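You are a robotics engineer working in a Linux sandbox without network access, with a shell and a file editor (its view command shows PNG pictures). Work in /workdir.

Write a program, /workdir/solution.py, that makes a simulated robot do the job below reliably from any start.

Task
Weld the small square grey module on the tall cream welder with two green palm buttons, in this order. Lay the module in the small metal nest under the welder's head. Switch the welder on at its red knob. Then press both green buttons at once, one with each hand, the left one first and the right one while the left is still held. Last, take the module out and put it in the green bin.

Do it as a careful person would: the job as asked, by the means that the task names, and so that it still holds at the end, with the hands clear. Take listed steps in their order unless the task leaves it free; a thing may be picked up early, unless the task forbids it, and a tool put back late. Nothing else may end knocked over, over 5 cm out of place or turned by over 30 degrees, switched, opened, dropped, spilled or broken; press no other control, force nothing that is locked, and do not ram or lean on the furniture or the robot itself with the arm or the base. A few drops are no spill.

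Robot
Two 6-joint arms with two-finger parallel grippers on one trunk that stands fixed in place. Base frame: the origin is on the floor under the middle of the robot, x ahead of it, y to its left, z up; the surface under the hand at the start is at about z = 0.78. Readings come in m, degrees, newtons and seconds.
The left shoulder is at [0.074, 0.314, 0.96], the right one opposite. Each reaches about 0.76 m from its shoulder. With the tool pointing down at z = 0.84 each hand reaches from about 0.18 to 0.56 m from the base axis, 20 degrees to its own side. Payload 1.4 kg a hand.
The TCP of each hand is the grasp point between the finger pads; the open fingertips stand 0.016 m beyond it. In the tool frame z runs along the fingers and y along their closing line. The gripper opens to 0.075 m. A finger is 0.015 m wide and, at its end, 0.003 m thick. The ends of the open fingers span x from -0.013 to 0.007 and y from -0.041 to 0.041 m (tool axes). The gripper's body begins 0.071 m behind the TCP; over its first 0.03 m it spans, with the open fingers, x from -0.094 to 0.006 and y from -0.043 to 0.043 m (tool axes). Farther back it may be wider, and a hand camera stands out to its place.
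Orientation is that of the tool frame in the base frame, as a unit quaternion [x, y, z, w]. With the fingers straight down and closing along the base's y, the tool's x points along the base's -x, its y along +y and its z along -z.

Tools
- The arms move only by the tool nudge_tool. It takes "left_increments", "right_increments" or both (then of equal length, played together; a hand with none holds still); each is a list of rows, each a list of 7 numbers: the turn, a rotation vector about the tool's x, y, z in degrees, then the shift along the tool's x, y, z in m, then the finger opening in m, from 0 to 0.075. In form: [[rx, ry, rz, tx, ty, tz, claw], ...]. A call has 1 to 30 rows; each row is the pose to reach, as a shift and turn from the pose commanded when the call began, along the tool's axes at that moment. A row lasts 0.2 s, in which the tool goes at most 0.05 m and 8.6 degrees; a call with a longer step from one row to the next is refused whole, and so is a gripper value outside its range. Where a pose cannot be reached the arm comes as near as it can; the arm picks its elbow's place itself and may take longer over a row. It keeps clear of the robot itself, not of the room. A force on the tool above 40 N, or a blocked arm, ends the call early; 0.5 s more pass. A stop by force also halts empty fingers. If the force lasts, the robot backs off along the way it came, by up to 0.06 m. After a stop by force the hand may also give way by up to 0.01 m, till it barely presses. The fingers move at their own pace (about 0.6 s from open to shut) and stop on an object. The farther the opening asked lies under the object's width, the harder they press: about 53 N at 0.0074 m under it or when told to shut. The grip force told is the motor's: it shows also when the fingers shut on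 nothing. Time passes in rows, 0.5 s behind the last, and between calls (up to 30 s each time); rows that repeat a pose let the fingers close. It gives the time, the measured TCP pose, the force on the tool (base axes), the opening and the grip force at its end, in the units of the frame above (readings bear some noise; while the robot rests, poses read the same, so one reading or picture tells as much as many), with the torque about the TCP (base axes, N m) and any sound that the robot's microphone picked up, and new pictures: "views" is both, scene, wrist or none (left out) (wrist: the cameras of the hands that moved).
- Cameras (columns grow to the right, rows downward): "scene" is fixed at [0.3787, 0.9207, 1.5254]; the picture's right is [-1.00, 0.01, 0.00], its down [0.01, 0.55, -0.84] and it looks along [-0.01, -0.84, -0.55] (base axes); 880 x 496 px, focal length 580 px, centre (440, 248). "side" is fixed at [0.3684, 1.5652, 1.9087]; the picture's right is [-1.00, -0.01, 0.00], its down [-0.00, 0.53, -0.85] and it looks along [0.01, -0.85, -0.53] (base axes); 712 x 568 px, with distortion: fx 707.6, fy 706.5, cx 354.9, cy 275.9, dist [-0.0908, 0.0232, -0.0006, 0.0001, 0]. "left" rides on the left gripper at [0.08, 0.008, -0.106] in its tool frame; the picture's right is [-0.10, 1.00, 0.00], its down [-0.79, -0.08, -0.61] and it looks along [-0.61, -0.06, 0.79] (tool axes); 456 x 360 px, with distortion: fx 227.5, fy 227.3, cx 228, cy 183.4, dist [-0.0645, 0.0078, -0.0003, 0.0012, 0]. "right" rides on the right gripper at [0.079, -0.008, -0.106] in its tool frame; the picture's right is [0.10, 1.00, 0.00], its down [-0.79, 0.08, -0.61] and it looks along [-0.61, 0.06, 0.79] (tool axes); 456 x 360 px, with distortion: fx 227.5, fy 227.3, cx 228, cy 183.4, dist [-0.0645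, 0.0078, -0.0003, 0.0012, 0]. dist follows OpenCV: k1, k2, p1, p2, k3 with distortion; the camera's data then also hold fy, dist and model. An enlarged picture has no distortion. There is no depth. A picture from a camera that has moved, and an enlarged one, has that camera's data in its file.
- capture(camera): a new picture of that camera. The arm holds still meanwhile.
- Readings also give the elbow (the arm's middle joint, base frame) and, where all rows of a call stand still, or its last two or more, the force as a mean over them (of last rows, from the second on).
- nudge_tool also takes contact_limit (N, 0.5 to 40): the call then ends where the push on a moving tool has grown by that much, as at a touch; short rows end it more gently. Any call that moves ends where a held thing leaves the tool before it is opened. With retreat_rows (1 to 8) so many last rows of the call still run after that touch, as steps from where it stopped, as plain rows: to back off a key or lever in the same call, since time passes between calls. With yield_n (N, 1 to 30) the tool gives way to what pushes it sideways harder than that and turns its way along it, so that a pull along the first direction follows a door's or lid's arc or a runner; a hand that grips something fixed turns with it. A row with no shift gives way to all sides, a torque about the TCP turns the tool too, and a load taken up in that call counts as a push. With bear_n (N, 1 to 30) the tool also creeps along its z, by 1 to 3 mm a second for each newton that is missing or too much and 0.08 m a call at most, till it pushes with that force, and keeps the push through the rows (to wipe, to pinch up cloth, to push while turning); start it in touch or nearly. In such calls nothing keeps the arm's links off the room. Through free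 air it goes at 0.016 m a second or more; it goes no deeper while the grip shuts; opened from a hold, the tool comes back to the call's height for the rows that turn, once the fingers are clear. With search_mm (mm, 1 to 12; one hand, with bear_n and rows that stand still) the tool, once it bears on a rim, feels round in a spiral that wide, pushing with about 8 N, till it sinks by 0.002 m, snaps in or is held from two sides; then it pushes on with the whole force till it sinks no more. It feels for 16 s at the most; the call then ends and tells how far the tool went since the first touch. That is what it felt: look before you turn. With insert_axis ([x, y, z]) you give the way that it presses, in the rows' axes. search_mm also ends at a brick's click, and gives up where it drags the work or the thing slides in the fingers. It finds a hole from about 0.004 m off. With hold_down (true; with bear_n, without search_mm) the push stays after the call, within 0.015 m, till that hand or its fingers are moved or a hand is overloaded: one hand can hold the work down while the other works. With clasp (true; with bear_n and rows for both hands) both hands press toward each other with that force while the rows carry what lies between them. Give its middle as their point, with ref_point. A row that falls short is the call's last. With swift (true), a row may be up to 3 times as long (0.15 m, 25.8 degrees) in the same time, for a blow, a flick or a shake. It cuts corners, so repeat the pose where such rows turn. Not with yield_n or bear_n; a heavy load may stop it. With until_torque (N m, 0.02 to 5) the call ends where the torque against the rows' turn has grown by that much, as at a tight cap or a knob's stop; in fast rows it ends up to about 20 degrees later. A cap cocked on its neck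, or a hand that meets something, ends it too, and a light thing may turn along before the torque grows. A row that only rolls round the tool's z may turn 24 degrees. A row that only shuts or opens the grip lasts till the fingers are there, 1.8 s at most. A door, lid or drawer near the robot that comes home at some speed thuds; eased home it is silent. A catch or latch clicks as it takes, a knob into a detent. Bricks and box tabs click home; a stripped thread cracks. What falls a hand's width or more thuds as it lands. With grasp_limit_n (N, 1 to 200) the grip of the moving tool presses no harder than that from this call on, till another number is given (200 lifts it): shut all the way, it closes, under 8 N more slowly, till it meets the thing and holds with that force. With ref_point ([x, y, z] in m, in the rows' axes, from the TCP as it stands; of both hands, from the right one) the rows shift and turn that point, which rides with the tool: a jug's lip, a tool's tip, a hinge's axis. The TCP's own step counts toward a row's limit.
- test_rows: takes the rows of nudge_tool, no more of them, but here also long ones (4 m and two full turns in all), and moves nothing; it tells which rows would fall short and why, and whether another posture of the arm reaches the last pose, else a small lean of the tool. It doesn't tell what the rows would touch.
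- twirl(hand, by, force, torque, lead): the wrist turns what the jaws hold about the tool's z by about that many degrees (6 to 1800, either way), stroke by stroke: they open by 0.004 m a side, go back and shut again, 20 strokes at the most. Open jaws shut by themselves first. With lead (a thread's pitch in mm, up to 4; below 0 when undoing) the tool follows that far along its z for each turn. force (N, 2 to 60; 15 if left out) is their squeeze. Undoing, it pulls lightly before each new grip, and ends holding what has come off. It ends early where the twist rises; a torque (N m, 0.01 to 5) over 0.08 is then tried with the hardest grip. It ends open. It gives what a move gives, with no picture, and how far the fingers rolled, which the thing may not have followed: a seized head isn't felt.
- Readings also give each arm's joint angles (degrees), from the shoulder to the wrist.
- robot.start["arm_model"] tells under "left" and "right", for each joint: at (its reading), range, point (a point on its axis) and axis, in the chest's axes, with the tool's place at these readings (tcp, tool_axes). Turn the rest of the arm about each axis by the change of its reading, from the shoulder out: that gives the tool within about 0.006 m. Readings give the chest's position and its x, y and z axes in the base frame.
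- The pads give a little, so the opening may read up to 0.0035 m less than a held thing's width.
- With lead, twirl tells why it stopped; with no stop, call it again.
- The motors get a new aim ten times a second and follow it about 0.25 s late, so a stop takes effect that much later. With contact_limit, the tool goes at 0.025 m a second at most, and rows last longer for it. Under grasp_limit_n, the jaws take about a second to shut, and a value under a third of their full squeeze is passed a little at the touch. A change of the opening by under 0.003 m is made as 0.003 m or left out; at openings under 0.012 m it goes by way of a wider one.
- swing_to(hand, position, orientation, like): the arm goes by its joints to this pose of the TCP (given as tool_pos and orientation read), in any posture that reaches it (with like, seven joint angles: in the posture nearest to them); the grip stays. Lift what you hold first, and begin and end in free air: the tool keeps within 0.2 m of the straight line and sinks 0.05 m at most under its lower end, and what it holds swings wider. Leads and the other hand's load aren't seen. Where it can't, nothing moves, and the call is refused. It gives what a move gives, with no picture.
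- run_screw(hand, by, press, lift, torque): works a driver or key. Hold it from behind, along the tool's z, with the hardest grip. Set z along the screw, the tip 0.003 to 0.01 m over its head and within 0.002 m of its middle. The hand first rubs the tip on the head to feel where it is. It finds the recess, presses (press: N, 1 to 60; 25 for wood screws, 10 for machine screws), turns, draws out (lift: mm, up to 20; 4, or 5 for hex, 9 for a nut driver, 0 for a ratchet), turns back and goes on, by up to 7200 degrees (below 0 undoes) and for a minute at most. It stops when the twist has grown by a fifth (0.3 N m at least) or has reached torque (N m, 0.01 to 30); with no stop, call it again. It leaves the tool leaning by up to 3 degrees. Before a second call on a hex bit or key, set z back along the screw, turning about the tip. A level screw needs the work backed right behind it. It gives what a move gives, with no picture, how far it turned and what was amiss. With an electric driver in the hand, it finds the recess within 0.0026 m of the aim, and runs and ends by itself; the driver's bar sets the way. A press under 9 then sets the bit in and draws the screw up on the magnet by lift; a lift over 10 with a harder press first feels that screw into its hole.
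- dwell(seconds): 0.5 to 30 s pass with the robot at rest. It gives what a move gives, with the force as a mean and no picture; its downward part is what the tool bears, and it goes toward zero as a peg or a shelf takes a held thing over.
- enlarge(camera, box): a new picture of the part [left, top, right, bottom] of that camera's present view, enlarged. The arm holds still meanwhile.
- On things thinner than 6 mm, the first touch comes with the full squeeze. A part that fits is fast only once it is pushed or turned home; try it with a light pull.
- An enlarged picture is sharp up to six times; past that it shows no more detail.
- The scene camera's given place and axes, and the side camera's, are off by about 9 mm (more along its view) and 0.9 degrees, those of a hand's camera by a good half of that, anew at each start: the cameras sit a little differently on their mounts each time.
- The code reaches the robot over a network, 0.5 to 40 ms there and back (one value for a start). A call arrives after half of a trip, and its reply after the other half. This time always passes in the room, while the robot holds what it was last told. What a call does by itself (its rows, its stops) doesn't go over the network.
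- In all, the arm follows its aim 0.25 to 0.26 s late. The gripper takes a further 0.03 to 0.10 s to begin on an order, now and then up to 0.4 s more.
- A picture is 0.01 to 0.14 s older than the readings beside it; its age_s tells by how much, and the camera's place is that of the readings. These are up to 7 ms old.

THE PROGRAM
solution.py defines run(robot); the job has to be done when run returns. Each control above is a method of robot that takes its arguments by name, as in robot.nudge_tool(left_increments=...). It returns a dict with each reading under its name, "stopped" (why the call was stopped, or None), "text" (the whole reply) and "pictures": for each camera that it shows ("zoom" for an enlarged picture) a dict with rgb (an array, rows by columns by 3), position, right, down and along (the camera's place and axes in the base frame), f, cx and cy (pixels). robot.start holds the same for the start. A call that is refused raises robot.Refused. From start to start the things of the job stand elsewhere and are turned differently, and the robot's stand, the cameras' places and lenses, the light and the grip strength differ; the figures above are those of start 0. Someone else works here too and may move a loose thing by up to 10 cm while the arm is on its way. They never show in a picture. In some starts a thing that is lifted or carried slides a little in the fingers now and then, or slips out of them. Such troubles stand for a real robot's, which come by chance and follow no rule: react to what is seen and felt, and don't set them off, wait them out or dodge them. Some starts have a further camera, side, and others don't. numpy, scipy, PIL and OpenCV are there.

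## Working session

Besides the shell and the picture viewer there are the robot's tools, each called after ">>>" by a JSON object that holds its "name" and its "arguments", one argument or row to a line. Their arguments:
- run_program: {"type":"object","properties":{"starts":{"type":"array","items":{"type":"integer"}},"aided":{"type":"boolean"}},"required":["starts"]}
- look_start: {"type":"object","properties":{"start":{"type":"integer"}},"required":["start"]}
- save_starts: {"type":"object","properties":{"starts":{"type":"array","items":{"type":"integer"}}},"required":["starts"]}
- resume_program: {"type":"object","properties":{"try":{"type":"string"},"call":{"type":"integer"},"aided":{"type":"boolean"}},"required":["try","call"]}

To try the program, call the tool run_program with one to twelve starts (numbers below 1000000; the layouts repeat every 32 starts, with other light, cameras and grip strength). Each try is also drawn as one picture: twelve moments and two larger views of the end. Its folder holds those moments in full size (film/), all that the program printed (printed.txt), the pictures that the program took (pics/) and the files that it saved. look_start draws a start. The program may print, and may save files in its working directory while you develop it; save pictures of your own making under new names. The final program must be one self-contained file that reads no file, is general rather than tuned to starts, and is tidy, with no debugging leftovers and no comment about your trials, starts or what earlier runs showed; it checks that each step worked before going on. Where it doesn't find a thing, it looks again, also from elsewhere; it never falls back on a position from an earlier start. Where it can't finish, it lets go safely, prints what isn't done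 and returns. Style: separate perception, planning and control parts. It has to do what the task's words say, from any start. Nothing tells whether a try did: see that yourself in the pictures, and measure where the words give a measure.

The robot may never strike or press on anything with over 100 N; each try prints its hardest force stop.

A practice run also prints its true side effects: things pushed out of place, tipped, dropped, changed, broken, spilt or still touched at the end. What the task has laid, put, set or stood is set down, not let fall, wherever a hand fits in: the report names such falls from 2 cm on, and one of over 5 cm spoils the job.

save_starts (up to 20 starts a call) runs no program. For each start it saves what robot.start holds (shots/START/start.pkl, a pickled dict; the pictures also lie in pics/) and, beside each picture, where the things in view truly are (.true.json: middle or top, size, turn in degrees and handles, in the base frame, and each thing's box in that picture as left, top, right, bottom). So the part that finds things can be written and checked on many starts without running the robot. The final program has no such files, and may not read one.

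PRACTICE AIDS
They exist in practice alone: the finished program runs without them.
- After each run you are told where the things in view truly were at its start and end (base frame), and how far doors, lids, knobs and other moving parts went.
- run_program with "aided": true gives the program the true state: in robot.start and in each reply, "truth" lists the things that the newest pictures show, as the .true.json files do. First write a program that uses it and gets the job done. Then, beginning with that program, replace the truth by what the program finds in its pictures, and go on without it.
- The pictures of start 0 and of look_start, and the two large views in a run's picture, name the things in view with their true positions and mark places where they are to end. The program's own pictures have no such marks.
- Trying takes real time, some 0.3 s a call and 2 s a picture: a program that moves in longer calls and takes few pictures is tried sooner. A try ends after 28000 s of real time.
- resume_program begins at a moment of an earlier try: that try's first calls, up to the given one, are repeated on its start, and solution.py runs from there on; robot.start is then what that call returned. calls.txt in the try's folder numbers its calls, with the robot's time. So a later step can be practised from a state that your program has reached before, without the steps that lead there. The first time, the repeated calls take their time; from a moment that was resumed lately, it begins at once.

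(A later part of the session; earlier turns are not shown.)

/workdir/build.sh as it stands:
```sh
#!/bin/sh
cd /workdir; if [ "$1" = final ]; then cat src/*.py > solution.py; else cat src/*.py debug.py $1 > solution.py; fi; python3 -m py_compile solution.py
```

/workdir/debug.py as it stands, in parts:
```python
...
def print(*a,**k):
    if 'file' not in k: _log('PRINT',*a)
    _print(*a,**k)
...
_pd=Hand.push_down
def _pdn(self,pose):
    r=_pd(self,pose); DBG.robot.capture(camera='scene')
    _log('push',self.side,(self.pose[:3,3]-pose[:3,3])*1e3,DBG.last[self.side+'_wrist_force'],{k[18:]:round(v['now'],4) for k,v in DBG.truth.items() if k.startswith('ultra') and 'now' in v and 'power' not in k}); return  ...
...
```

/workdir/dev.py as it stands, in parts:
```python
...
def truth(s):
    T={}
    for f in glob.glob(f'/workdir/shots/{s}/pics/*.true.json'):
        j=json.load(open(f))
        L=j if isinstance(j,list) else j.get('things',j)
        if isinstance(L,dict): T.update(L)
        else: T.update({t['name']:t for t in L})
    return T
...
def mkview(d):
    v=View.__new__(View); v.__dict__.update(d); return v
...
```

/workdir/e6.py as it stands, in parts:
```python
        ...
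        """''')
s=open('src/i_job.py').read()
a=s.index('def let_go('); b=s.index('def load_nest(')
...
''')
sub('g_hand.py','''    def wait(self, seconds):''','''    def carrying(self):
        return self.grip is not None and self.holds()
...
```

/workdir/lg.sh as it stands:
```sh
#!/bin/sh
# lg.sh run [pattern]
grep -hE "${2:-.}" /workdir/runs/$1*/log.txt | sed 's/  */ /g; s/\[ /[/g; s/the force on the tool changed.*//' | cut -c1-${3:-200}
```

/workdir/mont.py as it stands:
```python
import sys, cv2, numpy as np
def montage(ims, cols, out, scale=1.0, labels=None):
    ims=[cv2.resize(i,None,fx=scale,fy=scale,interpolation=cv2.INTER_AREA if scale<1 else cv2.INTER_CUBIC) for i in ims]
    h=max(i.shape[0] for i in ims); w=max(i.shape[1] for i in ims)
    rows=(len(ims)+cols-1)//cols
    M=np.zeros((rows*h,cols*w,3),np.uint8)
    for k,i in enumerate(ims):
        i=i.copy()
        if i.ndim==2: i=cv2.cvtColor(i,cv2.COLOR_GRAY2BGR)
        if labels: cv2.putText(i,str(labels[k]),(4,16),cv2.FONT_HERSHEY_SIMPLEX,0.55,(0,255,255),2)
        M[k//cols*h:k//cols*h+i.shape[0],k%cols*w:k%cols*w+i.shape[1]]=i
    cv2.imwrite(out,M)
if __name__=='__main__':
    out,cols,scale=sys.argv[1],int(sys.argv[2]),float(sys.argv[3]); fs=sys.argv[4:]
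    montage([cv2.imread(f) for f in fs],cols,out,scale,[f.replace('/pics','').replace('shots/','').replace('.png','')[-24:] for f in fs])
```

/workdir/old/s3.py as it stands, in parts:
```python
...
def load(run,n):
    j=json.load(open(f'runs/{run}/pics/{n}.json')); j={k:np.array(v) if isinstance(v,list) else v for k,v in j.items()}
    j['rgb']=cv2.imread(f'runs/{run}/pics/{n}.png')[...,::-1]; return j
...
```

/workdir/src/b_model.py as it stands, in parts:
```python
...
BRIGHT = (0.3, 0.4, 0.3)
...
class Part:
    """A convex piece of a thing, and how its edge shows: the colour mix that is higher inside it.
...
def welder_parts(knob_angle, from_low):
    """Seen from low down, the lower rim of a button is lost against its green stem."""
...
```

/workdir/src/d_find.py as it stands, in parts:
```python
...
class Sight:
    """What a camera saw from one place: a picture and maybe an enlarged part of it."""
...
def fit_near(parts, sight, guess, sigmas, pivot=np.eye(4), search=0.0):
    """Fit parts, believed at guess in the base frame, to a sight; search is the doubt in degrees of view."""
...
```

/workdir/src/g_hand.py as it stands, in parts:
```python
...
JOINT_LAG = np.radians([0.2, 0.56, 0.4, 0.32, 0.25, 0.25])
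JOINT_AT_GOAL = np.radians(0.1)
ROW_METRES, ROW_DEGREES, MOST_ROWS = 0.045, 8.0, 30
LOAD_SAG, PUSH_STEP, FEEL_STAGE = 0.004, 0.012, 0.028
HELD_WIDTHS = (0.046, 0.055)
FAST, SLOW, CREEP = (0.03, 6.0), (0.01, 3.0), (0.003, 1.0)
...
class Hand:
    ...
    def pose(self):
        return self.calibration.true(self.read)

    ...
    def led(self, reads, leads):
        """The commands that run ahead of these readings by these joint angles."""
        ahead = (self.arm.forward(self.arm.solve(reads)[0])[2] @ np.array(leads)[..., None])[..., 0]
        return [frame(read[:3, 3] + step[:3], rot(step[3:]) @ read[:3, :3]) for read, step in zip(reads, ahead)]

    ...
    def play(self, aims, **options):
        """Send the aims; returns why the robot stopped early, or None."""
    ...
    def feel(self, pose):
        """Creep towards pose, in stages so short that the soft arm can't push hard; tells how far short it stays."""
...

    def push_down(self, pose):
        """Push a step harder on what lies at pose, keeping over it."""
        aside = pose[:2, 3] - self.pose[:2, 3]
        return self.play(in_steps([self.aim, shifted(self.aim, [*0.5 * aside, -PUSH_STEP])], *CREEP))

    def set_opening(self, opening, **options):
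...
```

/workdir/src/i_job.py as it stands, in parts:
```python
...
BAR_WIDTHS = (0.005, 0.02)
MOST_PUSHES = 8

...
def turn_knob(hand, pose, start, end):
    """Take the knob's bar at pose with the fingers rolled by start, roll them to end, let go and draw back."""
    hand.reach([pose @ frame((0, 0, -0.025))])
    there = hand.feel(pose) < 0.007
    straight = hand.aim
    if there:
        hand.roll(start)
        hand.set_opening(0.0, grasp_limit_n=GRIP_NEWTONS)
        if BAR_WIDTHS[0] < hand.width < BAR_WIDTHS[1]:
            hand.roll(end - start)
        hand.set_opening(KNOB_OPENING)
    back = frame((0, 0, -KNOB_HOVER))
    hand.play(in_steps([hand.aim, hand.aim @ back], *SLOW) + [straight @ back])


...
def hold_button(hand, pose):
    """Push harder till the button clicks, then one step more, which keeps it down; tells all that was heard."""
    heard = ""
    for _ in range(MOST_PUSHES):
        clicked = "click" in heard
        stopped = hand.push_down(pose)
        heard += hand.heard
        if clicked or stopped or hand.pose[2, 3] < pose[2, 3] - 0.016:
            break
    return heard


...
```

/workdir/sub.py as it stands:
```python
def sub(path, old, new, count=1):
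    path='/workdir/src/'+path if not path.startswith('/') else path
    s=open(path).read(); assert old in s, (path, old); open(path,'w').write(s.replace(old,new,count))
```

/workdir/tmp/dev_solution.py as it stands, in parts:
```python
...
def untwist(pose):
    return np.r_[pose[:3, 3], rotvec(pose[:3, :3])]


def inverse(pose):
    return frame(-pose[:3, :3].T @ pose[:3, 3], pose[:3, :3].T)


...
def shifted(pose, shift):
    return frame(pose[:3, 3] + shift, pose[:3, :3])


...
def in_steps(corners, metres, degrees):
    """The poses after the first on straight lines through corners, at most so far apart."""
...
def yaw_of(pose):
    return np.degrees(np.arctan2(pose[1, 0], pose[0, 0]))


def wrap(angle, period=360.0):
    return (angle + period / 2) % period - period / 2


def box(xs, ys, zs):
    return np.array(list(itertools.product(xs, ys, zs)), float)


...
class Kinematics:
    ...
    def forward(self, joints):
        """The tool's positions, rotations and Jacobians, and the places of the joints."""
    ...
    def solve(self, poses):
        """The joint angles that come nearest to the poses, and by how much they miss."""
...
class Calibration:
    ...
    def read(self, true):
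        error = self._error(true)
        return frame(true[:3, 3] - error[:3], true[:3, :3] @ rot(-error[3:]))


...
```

>>> {"name": "resume_program", "arguments": {
  "try": "028_start7",
  "call": 129,
  "aided": true
}}

```text
start 7: the program ran to its end; ended at 183 s after 10 calls; force stops 0; side effects: welder left button is still touched; welder right button is still touched; picture: runs/030_start7/film.png
truly, at the start (base frame, m): switch module middle [0.564, 0.105, 0.79], turned 139.0 degrees; ultrasonic welder nest top [0.69, 0.1, 0.825], turned -90.0 degrees; ultrasonic welder power switch middle [0.639, 0.1, 1.07], turned to -0.0 degrees (shut 0.0, open 90.0); ultrasonic welder left palm button middle [0.64, 0.215, 0.822], slid to -0.0 (shut 0.0, open 0.004); ultrasonic welder right palm button middle [0.64, -0.015, 0.822], slid to -0.0 (shut 0.0, open 0.004); parts bin middle [0.604, -0.235, 0.81], turned 35.0 degrees; insulating tape middle [0.59, 0.32, 0.789], turned 0.0 degrees; ultrasonic welder tool middle [0.69, 0.1, 0.91], slid to -0.0 (shut 0.0, open 0.012); ultrasonic welder ram middle [0.69, 0.1, 1.008], slid to -0.0 (shut 0.0, open 0.06); cross screwdriver middle [0.65, -0.63, 0.795], turned 15.0 degrees
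truly, at the end (base frame, m): switch module middle [0.689, 0.099, 0.835], turned -179.0 degrees; ultrasonic welder nest top [0.69, 0.1, 0.825], turned -90.0 degrees; ultrasonic welder power switch middle [0.639, 0.1, 1.07], turned to 90.0 degrees (shut 0.0, open 90.0); ultrasonic welder left palm button middle [0.64, 0.215, 0.818], slid to 0.004 (shut 0.0, open 0.004); ultrasonic welder right palm button middle [0.64, -0.015, 0.818], slid to 0.0039 (shut 0.0, open 0.004); parts bin middle [0.604, -0.235, 0.81], turned 35.0 degrees; insulating tape middle [0.59, 0.32, 0.789], turned 0.0 degrees; ultrasonic welder tool middle [0.69, 0.1, 0.91], slid to -0.0 (shut 0.0, open 0.012); ultrasonic welder ram middle [0.69, 0.1, 1.008], slid to -0.0 (shut 0.0, open 0.06)
truly, parts that move: ultrasonic welder power switch turns from 0 (shut) to 90 (open) degrees: -0 at the start, -0 to 90 on the way, 90 at the end; ultrasonic welder left palm button slides from 0 (shut) to 4 (open) mm: -0 at the start, -0 to 4 on the way, 4 at the end; ultrasonic welder right palm button slides from 0 (shut) to 4 (open) mm: -0 at the start, -0 to 3.9 on the way, 3.9 at the end; ultrasonic welder tool slides from 0 (shut) to 12 (open) mm: -0 at the start, -0 to -0 on the way, -0 at the end; ultrasonic welder ram slides from 0 (shut) to 60 (open) mm: -0 at the start, -0 to -0 on the way, -0 at the end
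0 cmd [ -5.8  -2.8 -12. ] N 1.406211166451319 moved [ -3.1  -1.3 -10.2] 42.6  {'left ': 4.0, 'right': -0.0, 'tool': -0.0, 'ram': -0.0}
1 cmd [ -6.   -2.9 -12. ] N 1.4477351611922384 moved [ -3.7  -1.3 -12.8] 42.2  {'left ': 4.0, 'right': 0.7, 'tool': -0.0, 'ram': -0.0}
2 cmd [ -6.   -2.9 -12. ] N 1.4578843337597756 moved [ -3.9  -1.3 -13.4] 42.0  {'left ': 4.0, 'right': 1.0, 'tool': -0.0, 'ram': -0.0}
3 cmd [ -6.   -2.9 -12. ] N 1.4634269877702857 moved [ -4.2  -1.1 -15.9] 42.0 heard: thud, click {'left ': 4.0, 'right': 3.4, 'tool': -0.0, 'ram': -0.0}
4 cmd [ -6.1  -3.  -12. ] N 1.4647096864861415 moved [ -4.6  -1.  -17.4] 41.7  {'left ': 4.0, 'right': 3.9, 'tool': -0.0, 'ram': -0.0}
```

```bash
cd /workdir && python3 - <<'EOF'
from sub import sub
sub('g_hand.py','''JOINT_AT_GOAL = np.radians(0.1)
''','''JOINT_AT_GOAL = np.radians(0.1)
JOINT_STIFFNESS = np.array([80.0, 80.0, 80.0, 10.0, 10.0, 10.0])
''')
sub('g_hand.py','LOAD_SAG, PUSH_STEP, FEEL_STAGE = 0.004, 0.012, 0.028','LOAD_SAG, FEEL_STAGE = 0.004, 0.028')
sub('g_hand.py','''    def push_down(self, pose):
        """Push a step harder on what lies at pose, keeping over it."""
        aside = pose[:2, 3] - self.pose[:2, 3]
        return self.play(in_steps([self.aim, shifted(self.aim, [*0.5 * aside, -PUSH_STEP])], *CREEP))
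''','''    def push_down(self, pose, newtons):
        """Push that much harder on what lies at pose, leading each joint by its give so that the tip doesn't slide."""
        lifts = self.arm.forward(self.arm.solve([self.read])[0])[2][0, 2]
        aim = self.led([self.aim], [-newtons * lifts / JOINT_STIFFNESS])[0]
        aside = pose[:2, 3] - self.pose[:2, 3]
        return self.play(in_steps([self.aim, shifted(aim, [*0.5 * aside, 0])], *CREEP))
''')
sub('i_job.py','MOST_PUSHES = 8','PUSHES = (2, 2, 2, 2.5, 2.5, 3, 3, 4, 4, 4)')
sub('i_job.py','''    heard = ""
    for _ in range(MOST_PUSHES):
        clicked = "click" in heard
        stopped = hand.push_down(pose)
''','''    hand.feel(pose)
    heard = hand.heard
    for newtons in PUSHES:
        clicked = "click" in heard
        stopped = hand.push_down(pose, newtons)
''')
import re
s=open('debug.py').read()
s=s.replace("def _pdn(self,pose):\n    r=_pd(self,pose);","def _pdn(self,pose,n):\n    r=_pd(self,pose,n);")
open('debug.py','w').write(s)
EOF
for s in 5 2 6 7 15 18; do echo "== $s"; ./lg.sh 028_start$s 'PLAN|feel|fit_module.*true [^ ]* *-?[0-9]\.' 200 | awk '/PLAN/{n++} {print}' | head -24 | cut -c1-175; done 2>&1 | head -120
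```

```text
== 5
[28 32] f7 fit_module sup 0.97 n 160 at [-148.1 117.2 -43.2] 9.0 tilt 0.5 err [1.9 1.2 1.8] -1.0 true [-150. 116. -45.] 10.0 tilt 0
[35 42] f11 fit_module sup 0.95 n 510 at [-146.1 115.5 -43.7] 9.5 tilt 0.8 err [3.9 -0.5 1.3] -0.5 true [-150. 116. -45.] 10.0 tilt 0
[35 42] PLAN left tilt 67 yaw 10 -> [0. 0. 0.] 0 cost 2.2 edge -0.21599999999999997 room 27.5 9.299999999999999
[39 46] f13 fit_module sup 0.80 n 579 at [-149.5 114.9 -41.8] 9.6 tilt 1.1 err [0.5 -1.1 3.2] -0.4 true [-150. 116. -45.] 10.0 tilt 0
[47 54] feel left short 0.1 miss [0.8 0.8 0.1] rot [-0.2 0.1 0.1] TRUE [-150. 116. -45.] yaw 10 tilt 0
[57 66] feel left short 8.5 miss [2. -2.6 8.4] rot [0.3 -0.6 -0.1] TRUE [-1. -3. 0.] yaw -1 tilt 1
[67 78] f17 fit_module sup 0.97 n 469 at [3.1 -7.1 -2.4] -2.2 tilt 1.1 err [4.1 -4.1 -2.4] -1.2 true [-1. -3. 0.] -1.0 tilt 0
[67 78] PLAN left tilt 67 yaw -2 -> [0. 0. 0.] 0 cost 3.6 edge -0.21599999999999997 room 8.7 12.3
[76 90] feel left short 0.4 miss [-0. 0.7 0.5] rot [-0. -0.1 0.1] TRUE [-1. -3. 0.] yaw -1 tilt 0
[84 99] feel left short 6.1 miss [0.5 -2.1 6.2] rot [0.3 -0.4 0. ] TRUE [-5. -1. 0.] yaw 2 tilt 0
[93 110] f20 fit_module sup 0.95 n 469 at [-0.9 -5.8 -2.3] 0.7 tilt 1.1 err [4.1 -3.8 -2.3] -1.3 true [-5. -2. 0.] 2.0 tilt 0
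[93 110] PLAN left tilt 67 yaw 1 -> [0. 0. 0.] 0 cost 2.8 edge -0.21599999999999997 room 13.0 12.3
[101 121] feel left short 2.1 miss [0.2 0.6 2.1] rot [-0.1 0.1 0.3] TRUE [-5. -2. 0.] yaw 2 tilt 0
[108 129] feel left short 7.1 miss [0.3 -1.9 7.1] rot [0.4 -0.2 -0. ] TRUE [-5. -2. 0.] yaw 1 tilt 0
[117 140] f23 fit_module sup 0.95 n 472 at [-0.7 -5.2 0.2] -0.1 tilt 1.1 err [4.3 -4.2 0.2] -1.1 true [-5. -1. 0.] 1.0 tilt 0
[117 140] PLAN left tilt 67 yaw -0 -> [0. 0. 0.] 0 cost 2.8 edge -0.21599999999999997 room 13.0 12.3
[127 152] feel left short 1.4 miss [-0.7 -1.5 1.5] rot [0.4 -0.1 0.1] TRUE [-5. -1. 0.] yaw 1 tilt 0
[134 160] feel left short 6.0 miss [-0.3 -0.6 6.1] rot [-0.1 0.1 0. ] TRUE [-7. 0. 0.] yaw 2 tilt 0
[143 171] f26 fit_module sup 0.96 n 472 at [-2.3 -4.2 -0.1] 0.9 tilt 1.2 err [4.7 -4.2 -0.1] -1.1 true [-7. 0. 0.] 2.0 tilt 0
[143 171] PLAN left tilt 67 yaw 1 -> [0. 0. 0.] 0 cost 2.5 edge -0.21599999999999997 room 11.799999999999999 9.299999999999999
[151 182] feel left short 1.3 miss [0.4 0.3 1.2] rot [0.1 0.3 0.1] TRUE [-7. 0. 0.] yaw 2 tilt 0
[157 188] feel left short 6.2 miss [0.7 -1.7 6.1] rot [0. -0.2 0.2] TRUE [-5. -1. 0.] yaw 1 tilt 0
[166 199] f29 fit_module sup 0.97 n 472 at [-0.5 -5.7 0.3] -0.4 tilt 1.2 err [4.5 -4.7 0.3] -1.4 true [-5. -1. 0.] 1.0 tilt 0
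[166 199] PLAN left tilt 67 yaw -0 -> [0. 0. 0.] 0 cost 2.9 edge -0.21599999999999997 room 12.4 12.3
== 2
[28 34] f7 fit_module sup 0.96 n 136 at [-102.4 259. -43. ] 36.2 tilt 0.3 err [1.6 -1. 2. ] 0.2 true [-104. 260. -45.] 36.0 tilt 0
[35 45] f11 fit_module sup 0.91 n 504 at [-102. 259.8 -42.8] 35.9 tilt 0.3 err [2. -0.2 2.2] -0.1 true [-104. 260. -45.] 36.0 tilt 0
[35 45] PLAN left tilt 25 yaw 36 -> [-133. 120. -45.] 0 cost 3.2 edge -0.20399999999999996 room 45.0 24.0
[39 50] f13 fit_module sup 0.75 n 574 at [-102.3 259.1 -44.7] 35.8 tilt 0.3 err [1.7 -0.9 0.3] -0.2 true [-104. 260. -45.] 36.0 tilt 0
[43 54] feel left short 1.7 miss [0.2 -0.6 1.7] rot [0.1 -0. -0. ] TRUE [-104. 260. -45.] yaw 36 tilt 0
[50 65] feel left short 6.8 miss [1.3 -0.7 6.8] rot [-0.1 -0.2 0.1] TRUE [-135. 121. -45.] yaw 0 tilt 0
[59 74] f15 fit_module sup 0.92 n 502 at [-133. 120.3 -43.2] -0.2 tilt 0.5 err [2. -0.7 1.8] -0.2 true [-135. 121. -45.] 0.0 tilt 0
[59 74] PLAN left tilt 67 yaw -0 -> [0. 0. 0.] 0 cost 2.2 edge -0.20399999999999996 room 27.5 9.299999999999999
[63 78] f17 fit_module sup 0.84 n 535 at [-133.7 120.8 -42.9] -0.0 tilt 0.8 err [1.3 -0.2 2.1] -0.0 true [-135. 121. -45.] 0.0 tilt 0
[71 86] feel left short 0.1 miss [-0.4 -0.2 0.1] rot [-0. 0. 0.3] TRUE [-135. 121. -45.] yaw 0 tilt 0
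[81 98] feel left short 9.3 miss [2.6 -2.5 9. ] rot [0.1 -1. -0.5] TRUE [0. -3. 0.] yaw 0 tilt 1
[91 111] f21 fit_module sup 0.93 n 445 at [0.3 -3.1 1.3] 0.4 tilt 0.3 err [0.3 -0.1 1.3] 0.4 true [0. -3. 0.] 0.0 tilt 0
[91 111] PLAN left tilt 67 yaw 0 -> [0. 0. 0.] 0 cost 2.7 edge -0.20399999999999996 room 14.0 12.3
[99 122] feel left short 1.1 miss [0.2 -0.2 1.1] rot [0.1 -0.1 -0.1] TRUE [0. -3. 0.] yaw 0 tilt 0
[107 131] feel left short 9.2 miss [-0.4 -1.7 9.3] rot [0.1 -0.4 -0.1] TRUE [-1. -2. 3.] yaw 0 tilt 0
[116 142] f24 fit_module sup 0.87 n 445 at [-2.3 -0.6 1.9] 0.2 tilt 0.4 err [-0.3 0.4 1.9] 0.2 true [-2. -1. 0.] 0.0 tilt 0
[125 152] feel left short 0.1 miss [-0.2 0.2 1.7] rot [-0.4 -0.4 -0.2] TRUE [-2. -1. 0.] yaw 0 tilt 0
[171 227] f30 fit_module sup 0.87 n 445 at [-1.7 -0.7 1.5] 0.4 tilt 0.4 err [0.3 0.3 1.5] 0.4 true [-2. -1. 0.] 0.0 tilt 0
[171 227] PLAN left tilt 67 yaw 0 -> [-133. 0. -45.] 0 cost 3.1 edge -0.20399999999999996 room 11.4 24.0
[179 242] feel left short 1.9 miss [0.7 0.2 1.9] rot [-0.2 -0.3 0.1] TRUE [-2. -1. 0.] yaw 0 tilt 0
[189 255] feel left short 5.8 miss [1.3 -1.2 5.7] rot [0.3 -0.4 -0.2] TRUE [-131. -1. -44.] yaw 0 tilt 0
[198 265] f33 fit_module sup 0.94 n 497 at [-129.2 -1. -43. ] -0.2 tilt 0.5 err [1.8 0. 2. ] -0.2 true [-131. -1. -45.] 0.0 tilt 0
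[198 265] PLAN right tilt 36 yaw -0 -> [-53.2 -256.1 -41. ] 42 cost 1.0 edge -0.20399999999999996 room 32.7 19.3
[203 282] f35 fit_module sup 0.95 n 549 at [-128.8 -2.2 -42. ] 0.7 tilt 0.4 err [2.2 -1.2 3. ] 0.7 true [-131. -1. -45.] 0.0 tilt 0
== 6
[28 33] f7 fit_module sup 0.93 n 154 at [-153.8 87.6 -43.3] -28.7 tilt 0.4 err [1.2 -0.4 1.7] -0.7 true [-155. 88. -45.] -28.0 tilt 0
[35 43] f11 fit_module sup 0.93 n 505 at [-152.8 88.4 -43.3] -28.6 tilt 0.4 err [2.2 0.4 1.7] -0.6 true [-155. 88. -45.] -28.0 tilt 0
[35 43] PLAN left tilt 67 yaw -29 -> [0. 0. 0.] 0 cost 2.2 edge -0.21799999999999997 room 27.5 9.299999999999999
[39 48] f13 fit_module sup 0.83 n 533 at [-152.9 86.2 -40.9] -28.6 tilt 0.7 err [2.1 -1.8 4.1] -0.6 true [-155. 88. -45.] -28.0 tilt 0
[47 56] feel left short 0.2 miss [0.1 -0.8 0.2] rot [0.2 -0.3 -0. ] TRUE [-155. 88. -45.] yaw -28 tilt 0
[57 68] feel left short 7.1 miss [1.5 -2.5 7. ] rot [0.2 -0.4 -0. ] TRUE [-2. -2. 0.] yaw 0 tilt 0
[67 80] f17 fit_module sup 0.98 n 465 at [-1.3 -3.2 0.4] 0.0 tilt 0.0 err [0.7 -1.2 0.4] 0.0 true [-2. -2. 0.] 0.0 tilt 0
[67 80] PLAN left tilt 67 yaw 0 -> [0. 0. 0.] 0 cost 2.7 edge -0.21799999999999997 room 14.0 12.3
[75 91] feel left short 1.7 miss [0.7 1.2 1.7] rot [-0.2 0. 0.3] TRUE [-2. -2. 0.] yaw 0 tilt 0
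[82 99] feel left short 6.3 miss [0.9 -0.2 6.3] rot [0.3 -0.2 -0.3] TRUE [-2. -2. 0.] yaw 0 tilt 1
[91 111] f20 fit_module sup 0.98 n 463 at [-0.6 -2.9 0.4] 0.3 tilt 0.0 err [1.4 -0.9 0.4] 0.3 true [-2. -2. 0.] 0.0 tilt 0
[99 121] feel left short -0.3 miss [0.4 -0.3 0.6] rot [0.1 -0.3 0. ] TRUE [-2. -2. 0.] yaw 0 tilt 0
[147 198] f26 fit_module sup 0.98 n 464 at [-0.6 -2.8 0.4] 0.3 tilt 0.0 err [1.4 -0.8 0.4] 0.3 true [-2. -2. 0.] 0.0 tilt 0
[147 198] PLAN left tilt 67 yaw 0 -> [-133. -80. -45.] 0 cost 3.5 edge -0.21799999999999997 room 10.3 24.0
[158 215] feel left short 0.4 miss [-0.9 0.9 0.2] rot [-0.3 0.4 0.2] TRUE [-2. -2. 0.] yaw 0 tilt 0
[167 228] feel left short 6.0 miss [2.3 -0.9 5.9] rot [-0.2 -0.7 -0.5] TRUE [-132. -80. -45.] yaw 1 tilt 1
[175 236] f29 fit_module sup 0.96 n 500 at [-129.6 -79.1 -43.1] 0.8 tilt 0.5 err [2.4 0.9 1.9] -0.2 true [-132. -80. -45.] 1.0 tilt 0
[175 236] PLAN right tilt 36 yaw 1 -> [-85.9 -321.4 -41. ] -43 cost 1.3 edge -0.21799999999999997 room 32.599999999999994 15.7
[180 253] f31 fit_module sup 0.87 n 588 at [-130.9 -81.4 -43.2] 1.6 tilt 0.7 err [1.1 -1.4 1.8] 0.6 true [-132. -80. -45.] 1.0 tilt 0
[185 259] feel right short 6.7 miss [2.8 2.1 6.8] rot [-0.4 -0.7 0.1] TRUE [-132. -80. -45.] yaw 1 tilt 0
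[195 277] feel right short 9.3 miss [3.3 1. 9.2] rot [-0.5 -0.6 0.4] TRUE [-84. -322. -41.] yaw -43 tilt 2
== 7
[28 34] f7 fit_module sup 0.95 n 130 at [-125.8 5.7 -42.8] -41.3 tilt 0.7 err [0.2 0.7 2.2] -0.3 true [-126. 5. -45.] -41.0 tilt 0
[35 44] f11 fit_module sup 0.90 n 496 at [-126.8 6.1 -40.7] -41.2 tilt 0.5 err [-0.8 1.1 4.3] -0.2 true [-126. 5. -45.] -41.0 tilt 0
[35 44] PLAN left tilt 67 yaw -41 -> [0. 0. 0.] 0 cost 4.1 edge -0.21799999999999997 room 11.4 14.0
[39 49] f13 fit_module sup 0.80 n 512 at [-122. 3.6 -41.9] -41.9 tilt 0.3 err [4. -1.4 3.1] -0.9 true [-126. 5. -45.] -41.0 tilt 0
[47 57] feel left short -3.8 miss [-0.9 0.3 -3.9] rot [0.1 0.7 -0.5] TRUE [-126. 5. -45.] yaw -41 tilt 0
[57 70] feel left short 8.1 miss [2.3 -2.3 8. ] rot [0. -0.7 -0.1] TRUE [-3. -3. 0.] yaw 0 tilt 2
[67 83] f17 fit_module sup 0.96 n 466 at [-2. -4. 0.2] 0.2 tilt 0.0 err [1. -1. 0.2] 0.2 true [-3. -3. 0.] 0.0 tilt 0
[67 83] PLAN left tilt 67 yaw 0 -> [0. 0. 0.] 0 cost 2.6 edge -0.21799999999999997 room 11.6 9.299999999999999
[75 94] feel left short 0.4 miss [0.1 -0.4 0.4] rot [-0.1 0. 0. ] TRUE [-3. -3. 0.] yaw 0 tilt 0
[82 101] feel left short 6.2 miss [1.2 2.1 6.1] rot [-0.1 -0.2 -0.1] TRUE [-2. -2. 0.] yaw 1 tilt 0
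[91 113] f20 fit_module sup 0.97 n 462 at [-0.2 -2.1 0.3] 0.7 tilt 0.1 err [0.8 -1.1 0.3] -0.3 true [-1. -1. 0.] 1.0 tilt 0
[99 124] feel left short 1.4 miss [-1.4 -0.3 1.4] rot [-0.1 -0.2 -0.1] TRUE [-1. -1. 0.] yaw 1 tilt 0
[149 202] f26 fit_module sup 0.98 n 466 at [-0.3 -2. 0.3] 0.8 tilt 0.1 err [0.7 -1. 0.3] -0.2 true [-1. -1. 0.] 1.0 tilt 0
[149 202] PLAN left tilt 67 yaw 1 -> [-133. -120. -45.] 0 cost 3.4 edge -0.21799999999999997 room 10.0 24.0
[157 218] feel left short 0.7 miss [-0.7 -0. 0.7] rot [-0.1 0.5 0.3] TRUE [-1. -1. 0.] yaw 1 tilt 0
[166 231] feel left short 6.5 miss [2.8 -0.6 6.4] rot [0.1 -0.8 -0.6] TRUE [-131. -120. -45.] yaw 0 tilt 1
[175 240] f29 fit_module sup 0.93 n 494 at [-129.8 -118.8 -42.4] 0.1 tilt 0.3 err [1.2 1.2 2.6] 0.1 true [-131. -120. -45.] 0.0 tilt 0
[175 240] PLAN right tilt 31 yaw 0 -> [-81.6 -342.7 -41. ] -41 cost 0.9 edge -0.21799999999999997 room 32.599999999999994 21.8
[180 258] f31 fit_module sup 0.92 n 576 at [-129.9 -121.4 -43.5] 1.0 tilt 0.3 err [1.1 -1.4 1.5] 1.0 true [-131. -120. -45.] 0.0 tilt 0
[185 264] feel right short 4.2 miss [0.5 0.7 4.2] rot [-0.3 -0.4 0.3] TRUE [-131. -120. -45.] yaw 0 tilt 0
[196 283] feel right short 4.0 miss [-0.2 -2.3 4. ] rot [0.2 -0.2 0.1] TRUE [-91. -337. -41.] yaw -40 tilt 0
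== 15
[28 32] f7 fit_module sup 0.96 n 151 at [-128.4 275.2 -43.2] -37.2 tilt 0.4 err [2.6 0.2 1.8] -0.2 true [-131. 275. -45.] -37.0 tilt 0
[35 43] f11 fit_module sup 0.92 n 509 at [-128.4 276.3 -42.5] -37.2 tilt 0.4 err [2.6 1.3 2.5] -0.2 true [-131. 275. -45.] -37.0 tilt 0
[35 43] PLAN left tilt 67 yaw -37 -> [0. 0. 0.] 0 cost 2.5 edge -0.20399999999999996 room 27.099999999999998 9.299999999999999
[39 48] f13 fit_module sup 0.23 n 523 at [-124.7 270.2 -38.3] -39.0 tilt 1.1 err [18.3 59.2 6.7] 1.0 true [-143. 211. -45.] -40.0 tilt 0
[43 51] f15 fit_module sup 0.10 n 518 at [-121.7 262.7 -42.5] -40.1 tilt 0.3 err [21.3 51.7 2.5] -0.1 true [-143. 211. -45.] -40.0 tilt 0
[49 57] f17 fit_module sup 0.97 n 118 at [-140.1 210.5 -43.5] -40.6 tilt 0.4 err [2.9 -0.5 1.5] -0.6 true [-143. 211. -45.] -40.0 tilt 0
[58 73] f21 fit_module sup 0.93 n 511 at [-139.6 209.9 -43.9] -40.3 tilt 0.6 err [3.4 -1.1 1.1] -0.3 true [-143. 211. -45.] -40.0 tilt 0
[58 73] PLAN left tilt 67 yaw -40 -> [0. 0. 0.] 0 cost 2.4 edge -0.20399999999999996 room 27.5 9.299999999999999
[62 78] f23 fit_module sup 0.78 n 556 at [-140.8 209. -43.9] -40.1 tilt 0.7 err [2.2 -2. 1.1] -0.1 true [-143. 211. -45.] -40.0 tilt 0
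[71 86] feel left short -0.1 miss [-2. -0.3 -0.1] rot [0. 0.1 -0.2] TRUE [-143. 211. -45.] yaw -40 tilt 0
[81 99] feel left short 11.4 miss [2.4 -1.8 11.2] rot [0.4 -1. -0.6] TRUE [-2. -2. 0.] yaw 0 tilt 2
[91 111] f27 fit_module sup 0.97 n 471 at [-2.1 -3.3 0.4] -0.3 tilt 0.1 err [0.9 -1.3 0.4] -0.3 true [-3. -2. 0.] 0.0 tilt 0
[91 111] PLAN left tilt 67 yaw -0 -> [0. 0. 0.] 0 cost 2.5 edge -0.20399999999999996 room 11.700000000000001 9.299999999999999
[99 122] feel left short -0.4 miss [0.5 0.8 -0.4] rot [-0.1 0.2 -0.2] TRUE [-3. -2. 0.] yaw 0 tilt 0
[106 129] feel left short 9.3 miss [1.2 -0.3 9.2] rot [-0.2 -0.3 -0.4] TRUE [0. 0. 3.] yaw 0 tilt 0
[115 140] f30 fit_module sup 0.97 n 470 at [0.2 -1.1 0.4] 0.4 tilt 0.1 err [1.2 -1.1 0.4] 0.4 true [-1. 0. 0.] 0.0 tilt 0
[124 151] feel left short -0.2 miss [0.2 -0.3 1.3] rot [-0.2 -0.3 -0.5] TRUE [-1. 0. 0.] yaw 0 tilt 0
[172 228] f36 fit_module sup 0.96 n 471 at [0.2 -1.1 0.4] 0.4 tilt 0.1 err [1.2 -1.1 0.4] 0.4 true [-1. 0. 0.] 0.0 tilt 0
[172 228] PLAN left tilt 67 yaw 0 -> [-133. 0. -45.] 0 cost 3.5 edge -0.20399999999999996 room 9.5 24.0
[180 242] feel left short 1.0 miss [-0.8 0.2 1. ] rot [0.1 0.2 0.1] TRUE [-1. 0. 0.] yaw 0 tilt 0
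[189 255] feel left short 4.5 miss [1.3 -1.2 4.5] rot [0.2 -0.3 -0.3] TRUE [-133. -1. -45.] yaw 0 tilt 1
[197 263] f39 fit_module sup 0.93 n 507 at [-130.1 -1.2 -43.1] -0.2 tilt 0.6 err [2.9 -0.2 1.9] -0.2 true [-133. -1. -45.] 0.0 tilt 0
[197 263] PLAN right tilt 25 yaw -0 -> [-84.8 -233.6 -41. ] 20 cost 0.8 edge -0.20399999999999996 room 31.8 20.8
[202 280] f41 fit_module sup 0.89 n 574 at [-132.4 -0.8 -41.2] 0.3 tilt 1.0 err [0.6 0.2 3.8] 0.3 true [-133. -1. -45.] 0.0 tilt 0
== 18
```

```bash
cd /workdir && python3 -c "
from dev import *
T=truth(5)
for k in ('switch module','ultrasonic welder nest'): print(T[k])
"; ./lg.sh 028_start5 'f1[4-9] |f2[0-3] ' 200; ls runs/028_start5/f01[5-7]*; python3 mont.py tmp/a.png 1 1 runs/028_start5/f016* runs/028_start5/f017*
```

```text
{'name': 'switch module', 'centre': [0.49, 0.116, 0.79], 'size': [0.052, 0.052, 0.02], 'yaw': -80.0, 'tilt': 0, 'foot_top_z': [0.78, 0.8], 'box': [44, 184, 112, 234]}
{'name': 'ultrasonic welder nest', 'top': [0.64, 0.0, 0.825], 'size': [0.058, 0.058], 'yaw': -90.0}
[43 50] f14 fit_welder sup 0.63 n 196 [-0.2 0.9 -3.1 0.2 0.3 0.1]
[53 60] f15 fit_welder sup 0.62 n 476 [-3. -1.2 1.3 -0.9 -0. 0.1]
[67 78] f16 fit_welder sup 0.60 n 457 [1.5 8.3 1.5 2.2 -2.4 1.2]
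[67 78] f17 fit_module sup 0.97 n 469 at [3.1 -7.1 -2.4] -2.2 tilt 1.1 err [4.1 -4.1 -2.4] -1.2 true [-1. -3. 0.] -1.0 tilt 0
[71 83] f18 fit_welder sup 0.61 n 430 [-0.3 0.4 -0.3 0.1 0.2 0.1]
[93 110] f19 fit_welder sup 0.44 n 426 [2.3 -1.1 -1.6 -0.6 0.3 -0.9]
[93 110] f20 fit_module sup 0.95 n 469 at [-0.9 -5.8 -2.3] 0.7 tilt 1.1 err [4.1 -3.8 -2.3] -1.3 true [-5. -2. 0.] 2.0 tilt 0
[97 115] f21 fit_welder sup 0.62 n 423 [-0.4 -0.5 -0.1 -0.2 0.1 0. ]
[117 140] f22 fit_welder sup 0.47 n 425 [2.6 -0.5 0.6 -0.6 0.5 -0.8]
[117 140] f23 fit_module sup 0.95 n 472 at [-0.7 -5.2 0.2] -0.1 tilt 1.1 err [4.3 -4.2 0.2] -1.1 true [-5. -1. 0.] 1.0 tilt 0
runs/028_start5/f015_fit_welder.jpg
runs/028_start5/f016_fit_welder.jpg
runs/028_start5/f017_fit_module.jpg
```

View /workdir/tmp/a.png

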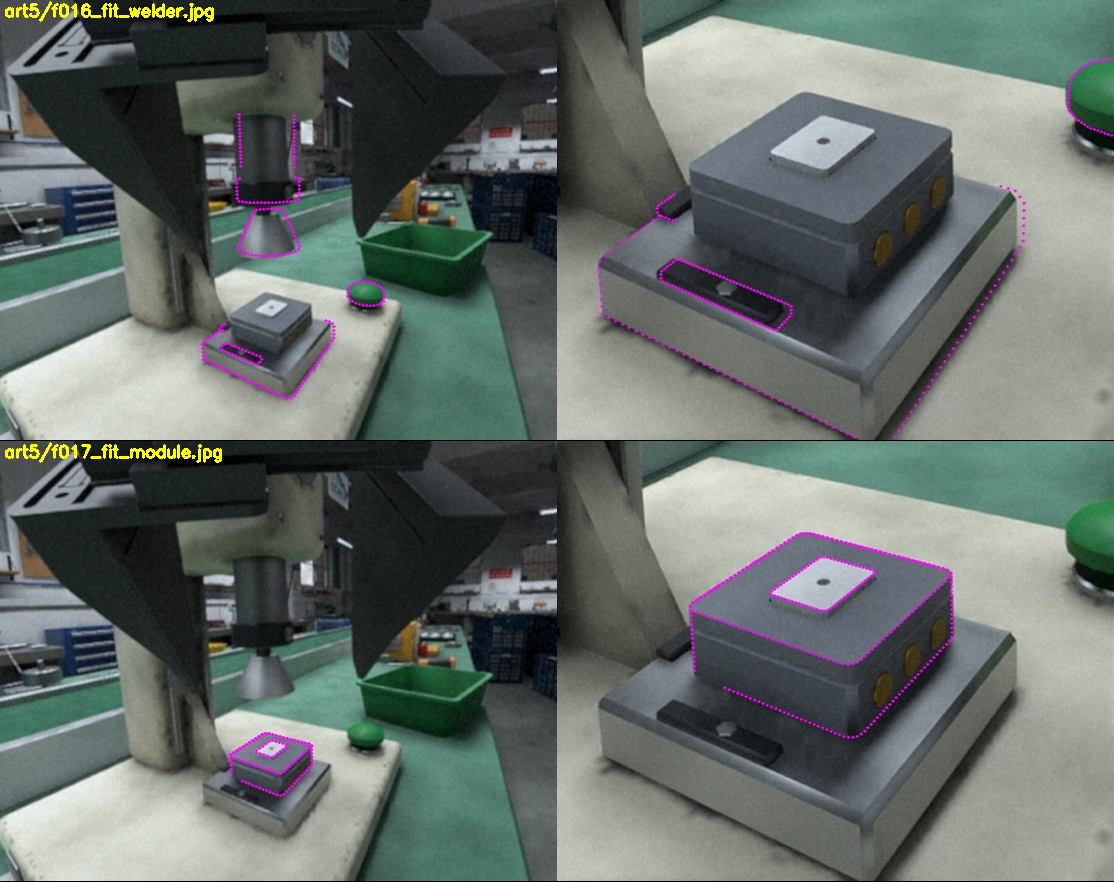

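```bash
cd /workdir && cat > t31.py <<'EOF'
from dev import *
import dev
from multiprocessing import Pool
np.set_printoptions(precision=1,suppress=True,linewidth=200)
def cases():
    out=[]
    for d in sorted(glob.glob('runs/02[4-8]_start*')):
        try: F=pickle.load(open(d+'/fits.pkl','rb'))
        except Exception: continue
        for a,b in zip(F,F[1:]):
            if a['name']=='fit_welder' and b['name']=='fit_module' and 'switch module' in b['truth']:
                T=b['truth']['switch module']; N=b['truth']['ultrasonic welder nest']['top']
                tr=np.r_[T['centre'][:2],T['foot_top_z'][0]]-N
                if abs(tr[2])<0.002 and T['tilt']<2 and np.abs(tr[:2]).max()<0.012 and len(a['views'])==2:
                    out.append((d[5:],a,b,tr,T['yaw']))
    return out
def variant(name,knob,low):
    P=welder_parts(knob,low); wide,narrow=(-0.0412,0.0412),(-0.0385,0.0385)
    top=np.vstack([box(wide,narrow,(-0.0027,)),box(narrow,wide,(-0.0027,)),box(narrow,narrow,(0,))])
    if name=='now': return P
    if name=='top': return P+[Part(top,BRIGHT,signed=False,most=150,hides=False)]
    if name=='toponly':
        P[5].only=lambda s: s[:,2]>-0.014
        return P+[Part(top,BRIGHT,signed=False,most=150,hides=False,facing=1)]
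    if name=='topnear': return P+[Part(top,BRIGHT,signed=False,most=150,hides=False,facing=1)]
    if name=='nolow':
        P[5].only=lambda s: s[:,2]>-0.014
        return P
    if name=='flat':
        P[5].only=lambda s: s[:,2]>-0.014
        return P+[Part(box(narrow,narrow,(0,)),BRIGHT,signed=False,most=150,hides=False,facing=1)]
NAMES=['now','topnear','toponly','nolow','flat']
def work(i):
    d,a,b,tr,yaw=C[i]; res=[]
    sa=Sight([mkview(v) for v in a['views']],a['camera'],a['blockers'])
    mod=inverse(b['camera'])@b['fit']
    low=(inverse(a['scene']['welder'])@a['camera'])[2,3]<0.08
    for n in NAMES:
        f=fit_near(variant(n,a['scene']['knob'],low),sa,a['guess'],a['sigmas'],a['pivot'],a['search'])
        L=inverse(f.pose)@a['camera']@mod
        res.append([*(L[:3,3]-tr)*1e3,wrap(yaw_of(L)-yaw,90),f.support*100])
    return np.array(res)
C=cases()
if __name__=='__main__':
    R=np.array(Pool(8).map(work,range(len(C))))
    print(len(C))
    for k,n in enumerate(NAMES): print(n,'mean',R[:,k].mean(0),'std',R[:,k].std(0),'max',np.abs(R[:,k,:4]).max(0),'minsup',R[:,k,4].min())
    for c,r in zip(C,R):
        if np.abs(r[:,:2]).max()>2.5: print(c[0],c[1]['n'],*[x[[0,1,4]] for x in r])
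EOF
nproc; time python3 t31.py
```

```text
2
76
now mean [ 0.9 -0.9  0.7  0.  71.8] std [ 1.1  1.2  1.   0.5 11.5] max [4.5 4.1 2.5 1.4] minsup 35.69739952718676
topnear mean [ 0.6 -0.6  0.7  0.1 72.2] std [0.5 0.6 0.6 0.3 5.7] max [1.4 1.8 2.2 0.9] minsup 58.45213849287168
toponly mean [-0.3 -0.   1.2  0.1 73.9] std [0.7 0.4 0.6 0.3 5.4] max [2.4 1.2 2.8 0.8] minsup 60.64690026954178
nolow mean [ 0.6 -0.4  0.9  0.1 75.2] std [0.7 0.7 0.7 0.4 6.7] max [2.6 2.4 2.3 1. ] minsup 52.44755244755245
flat mean [ 0.9 -0.7  0.7  0.2 72.8] std [0.6 0.7 0.7 0.4 5. ] max [1.9 2.2 2.3 1.2] minsup 61.731843575419
027_start15 21 [ 4.5 -3.5 57.1] [ 0.4  0.1 79.4] [-0.3  1.1 80.2] [ 0.3  0.5 80.7] [ 0.9 -0.1 68.3]
027_start15 24 [ 2.2 -3.7 45. ] [ 0.8 -1.5 75.1] [ 0.4 -0.9 79.6] [ 1.7 -2.1 65.7] [ 1.6 -2.  67.9]
027_start15 27 [ 3.7 -3.2 53.6] [ 1.  -1.4 66.5] [ 0.6 -0.8 73.3] [ 2.6 -2.4 52.4] [ 1.5 -1.5 61.7]
028_start5 16 [ 4.1 -4.1 60. ] [ 0.5 -1.1 79.4] [-0.1 -0.4 81.2] [ 0.6 -1.1 81.7] [ 1.1 -1.6 71.3]
028_start5 19 [ 1.9 -2.8 44.1] [ 0.8 -1.2 74.5] [ 0.2 -0.5 79.6] [ 1.4 -1.5 66.1] [ 1.4 -1.6 67. ]
028_start5 22 [ 1.8 -3.7 47.3] [ 0.7 -1.8 73.4] [ 0.1 -1.1 76.4] [ 1.2 -2.  62.7] [ 1.2 -2.  67.6]
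028_start5 25 [ 4.1 -3.5 35.7] [ 1.3 -1.3 71.6] [ 0.7 -0.6 73.2] [ 1.9 -1.5 62.3] [ 1.9 -1.6 65.8]
028_start5 28 [ 2.3 -3.6 45.6] [ 0.9 -1.8 72.6] [ 0.3 -1.2 75.6] [ 1.7 -2.3 67.8] [ 1.5 -2.2 69.8]
028_start5 31 [ 2.6 -3.5 41. ] [ 0.7 -1.5 73.1] [ 0.2 -0.8 77.4] [ 1.4 -1.8 63.2] [ 1.3 -1.8 67.2]
028_start5 37 [ 3.8 -3.6 42.3] [ 0.7 -1.4 70.3] [ 0.1 -0.7 74.4] [ 1.3 -1.8 65. ] [ 1.3 -1.8 67.5]
real	0m41.546s
user	1m14.073s
sys	0m4.009s
```

```bash
cd /workdir && cat > t32.py <<'EOF'
from t31 import *
C=[]
for d in sorted(glob.glob('runs/028_start*')):
    C+=[(d[5:],a) for a in pickle.load(open(d+'/fits.pkl','rb')) if a['name']=='fit_welder']
def work(i):
    d,a=C[i]; res=[]
    sa=Sight([mkview(v) for v in a['views']],a['camera'],a['blockers'])
    low=(inverse(a['scene']['welder'])@a['camera'])[2,3]<0.08
    for n in ('now','topnear','toponly'):
        f=fit_near(variant(n,a['scene']['knob'],low),sa,a['guess'],a['sigmas'],a['pivot'],a['search'])
        res.append([*(untwist(inverse(a['guess']@a['pivot'])@f.pose@a['pivot'])*[1e3,1e3,1e3,57,57,57]),f.support*100,f.count])
    return np.array(res)
if __name__=='__main__':
    R=np.array(Pool(2).map(work,range(len(C))))
    print(len(C)); print(R[:,:,6].mean(0),(R[:,:,6]<50).sum(0),(R[:,:,6]<60).sum(0))
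    first=np.array([c[1]['search']>10 for c in C])
    print('rms',np.sqrt((R[~first,:,:6]**2).mean(0)))
    for c,r in zip(C,R):
        if np.abs(r[1:,:3]-r[0,:3]).max()>4 or r[:,6].min()<52: print(c[0],c[1]['n'],*[x[[0,1,2,6,7]] for x in r])
EOF
time python3 t32.py
```

```text
249
[71.8 70.1 71.6] [14 10 10] [24 23 18]
rms [[1.5 1.6 1.6 0.5 0.4 0.5]
 [1.7 1.7 1.7 0.5 0.4 0.5]
 [1.7 1.7 1.8 0.5 0.4 0.5]]
028_start10 10 [-2.2  1.7  1.2 51.9 27. ] [-2.2  1.7  1.2 45.2 31. ] [-0.  0.  0.  0.  0.]
028_start10 12 [-0. -0.  0.  0.  0.] [-0. -0.  0.  0.  0.] [-0. -0.  0.  0.  0.]
028_start12 9 [ 0.  0. -0.  0.  0.] [ 0.  0. -0.  0.  0.] [ 0.  0. -0.  0.  0.]
028_start12 35 [ -2.   -1.9   0.7  61.7 324. ] [ -1.6  -0.4   0.2  57.6 403. ] [ -0.8   2.4  -0.2  49.8 291. ]
028_start15 4 [ -1.3  14.7  -4.7  65.5 194. ] [ -3.5  18.2  -2.4  60.6 218. ] [ -4.8  19.   -1.6  64.4 191. ]
028_start18 12 [-0.  0. -0.  0.  0.] [-0.  0. -0.  0.  0.] [-0.  0. -0.  0.  0.]
028_start18 14 [-0.  0. -0.  0.  0.] [-0.  0. -0.  0.  0.] [-0.  0. -0.  0.  0.]
028_start18 21 [  3.5  -0.9  -0.8  72.4 464. ] [ -0.3  -0.9  -1.4  77.6 522. ] [ -1.6  -0.6  -1.8  78.  454. ]
028_start18 37 [ 1.2  1.4  0.8 25.  68. ] [ 0.6  1.7  0.6 28.9 76. ] [ 2.3  1.7  2.7 41.5 65. ]
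028_start2 12 [-0.  0.  0.  0.  0.] [-0.  0.  0.  0.  0.] [-0.  0.  0.  0.  0.]
028_start2 34 [ -0.2  -0.6  -0.5  54.4 182. ] [ -0.1  -0.6  -0.4  47.1 208. ] [ -3.9  -1.4  -0.8  74.8 139. ]
028_start5 12 [  0.7  -1.6  -0.9  76.2 223. ] [  0.7  -1.6  -1.   60.5 286. ] [ -3.3  -1.3  -1.4  91.5 213. ]
028_start5 16 [  2.5  -2.5  -4.6  60.  457. ] [ -0.8   4.1   0.2  79.4 572. ] [ -0.9   4.5   1.2  81.2 452. ]
028_start5 19 [  0.3   4.    2.7  44.1 426. ] [ -2.6   5.2   4.7  74.5 541. ] [ -2.9   5.5   5.6  79.6 417. ]
028_start5 22 [ -1.3   4.7   0.8  47.3 425. ] [ -4.    5.2   2.8  73.4 548. ] [ -4.2   5.4   3.8  76.4 433. ]
028_start5 25 [ -0.    1.2   0.   35.7 423. ] [ -4.    4.9   3.2  71.6 543. ] [ -4.2   5.1   4.   73.2 396. ]
028_start5 28 [ -0.9   3.4   0.7  45.6 419. ] [ -3.9   5.1   3.   72.6 541. ] [ -4.2   5.4   3.9  75.6 422. ]
028_start5 31 [ -0.6   3.4   0.7  41.  417. ] [ -3.7   5.2   3.   73.1 542. ] [ -3.7   5.4   3.8  77.4 407. ]
028_start5 37 [ -0.1   1.5   0.1  42.3 421. ] [ -3.7   5.    3.1  70.3 546. ] [ -4.    5.4   4.   74.4 429. ]
028_start6 12 [  3.6   1.6   1.6  73.6 314. ] [ -0.5   0.7   1.3  64.4 385. ] [ -2.5   0.7   0.6  73.4 297. ]
028_start7 12 [  3.6   1.4   0.3  68.4 244. ] [  3.7   1.4   0.3  55.3 304. ] [ -2.7   2.7   0.2  64.6 212. ]
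028_start9 12 [-0. -0.  0.  0.  0.] [-0. -0.  0.  0.  0.] [-0. -0.  0.  0.  0.]
028_start9 14 [-0.  0.  0.  0.  0.] [-0.  0.  0.  0.  0.] [-0.  0.  0.  0.  0.]
real	1m14.830s
user	2m15.440s
sys	0m7.156s
```

```bash
cd /workdir && sed -e "s/if abs(tr\[2\])<0.002 and T\['tilt'\]<2 and np.abs(tr\[:2\]).max()<0.012 and len(a\['views'\])==2:/if abs(tr[2]+0.045)<0.002 and T['tilt']<2 and np.linalg.norm(tr[:2])<0.22 and np.linalg.norm((inverse(b['scene']['welder'])@b['fit'])[:3,3]-tr)<0.012:/" -e "s/^NAMES=.*/NAMES=['now','topnear','toponly','nolow']/" -e "s/>2.5: print/>4.5: print/" -e "s/Pool(8)/Pool(2)/" t31.py > t33.py && python3 - <<'EOF'
s=open('/workdir/t33.py').read()
s=s.replace("    print(len(C))\n","    ok=(R[:,:,4]>50).all(1); print(len(C),ok.sum()); C=[c for c,o in zip(C,ok) if o]; R=R[ok]\n")
open('/workdir/t33.py','w').write(s)
EOF
time python3 t33.py
```

```text
161 155
now mean [ 0.9 -0.4  2.4  0.  72.8] std [2.  0.9 1.3 0.5 6.9] max [6.2 3.4 6.6 1.5] minsup 53.81165919282511
topnear mean [ 0.7 -0.4  2.1  0.  67.4] std [2.  0.8 1.2 0.5 8.9] max [6.1 2.6 4.5 1.5] minsup 51.0
toponly mean [ 0.5 -0.2  1.6  0.  71.4] std [1.9 0.8 1.1 0.5 8.7] max [5.8 2.6 4.5 1.5] minsup 51.80722891566265
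nolow mean [ 0.5 -0.3  1.9  0.  76.1] std [1.9 0.8 1.  0.5 8.2] max [6.  2.7 4.6 1.5] minsup 53.75
027_start12 55 [ 6.2 -0.1 73.2] [ 6.1 -0.1 67.1] [ 5.8 -0.1 65. ] [ 6.  -0.2 68. ]
027_start12 59 [ 6.1 -0.4 75.2] [ 5.9 -0.3 72.3] [ 5.6 -0.2 69.2] [ 5.7 -0.2 72.6]
real	0m49.961s
user	1m30.328s
sys	0m4.008s
```

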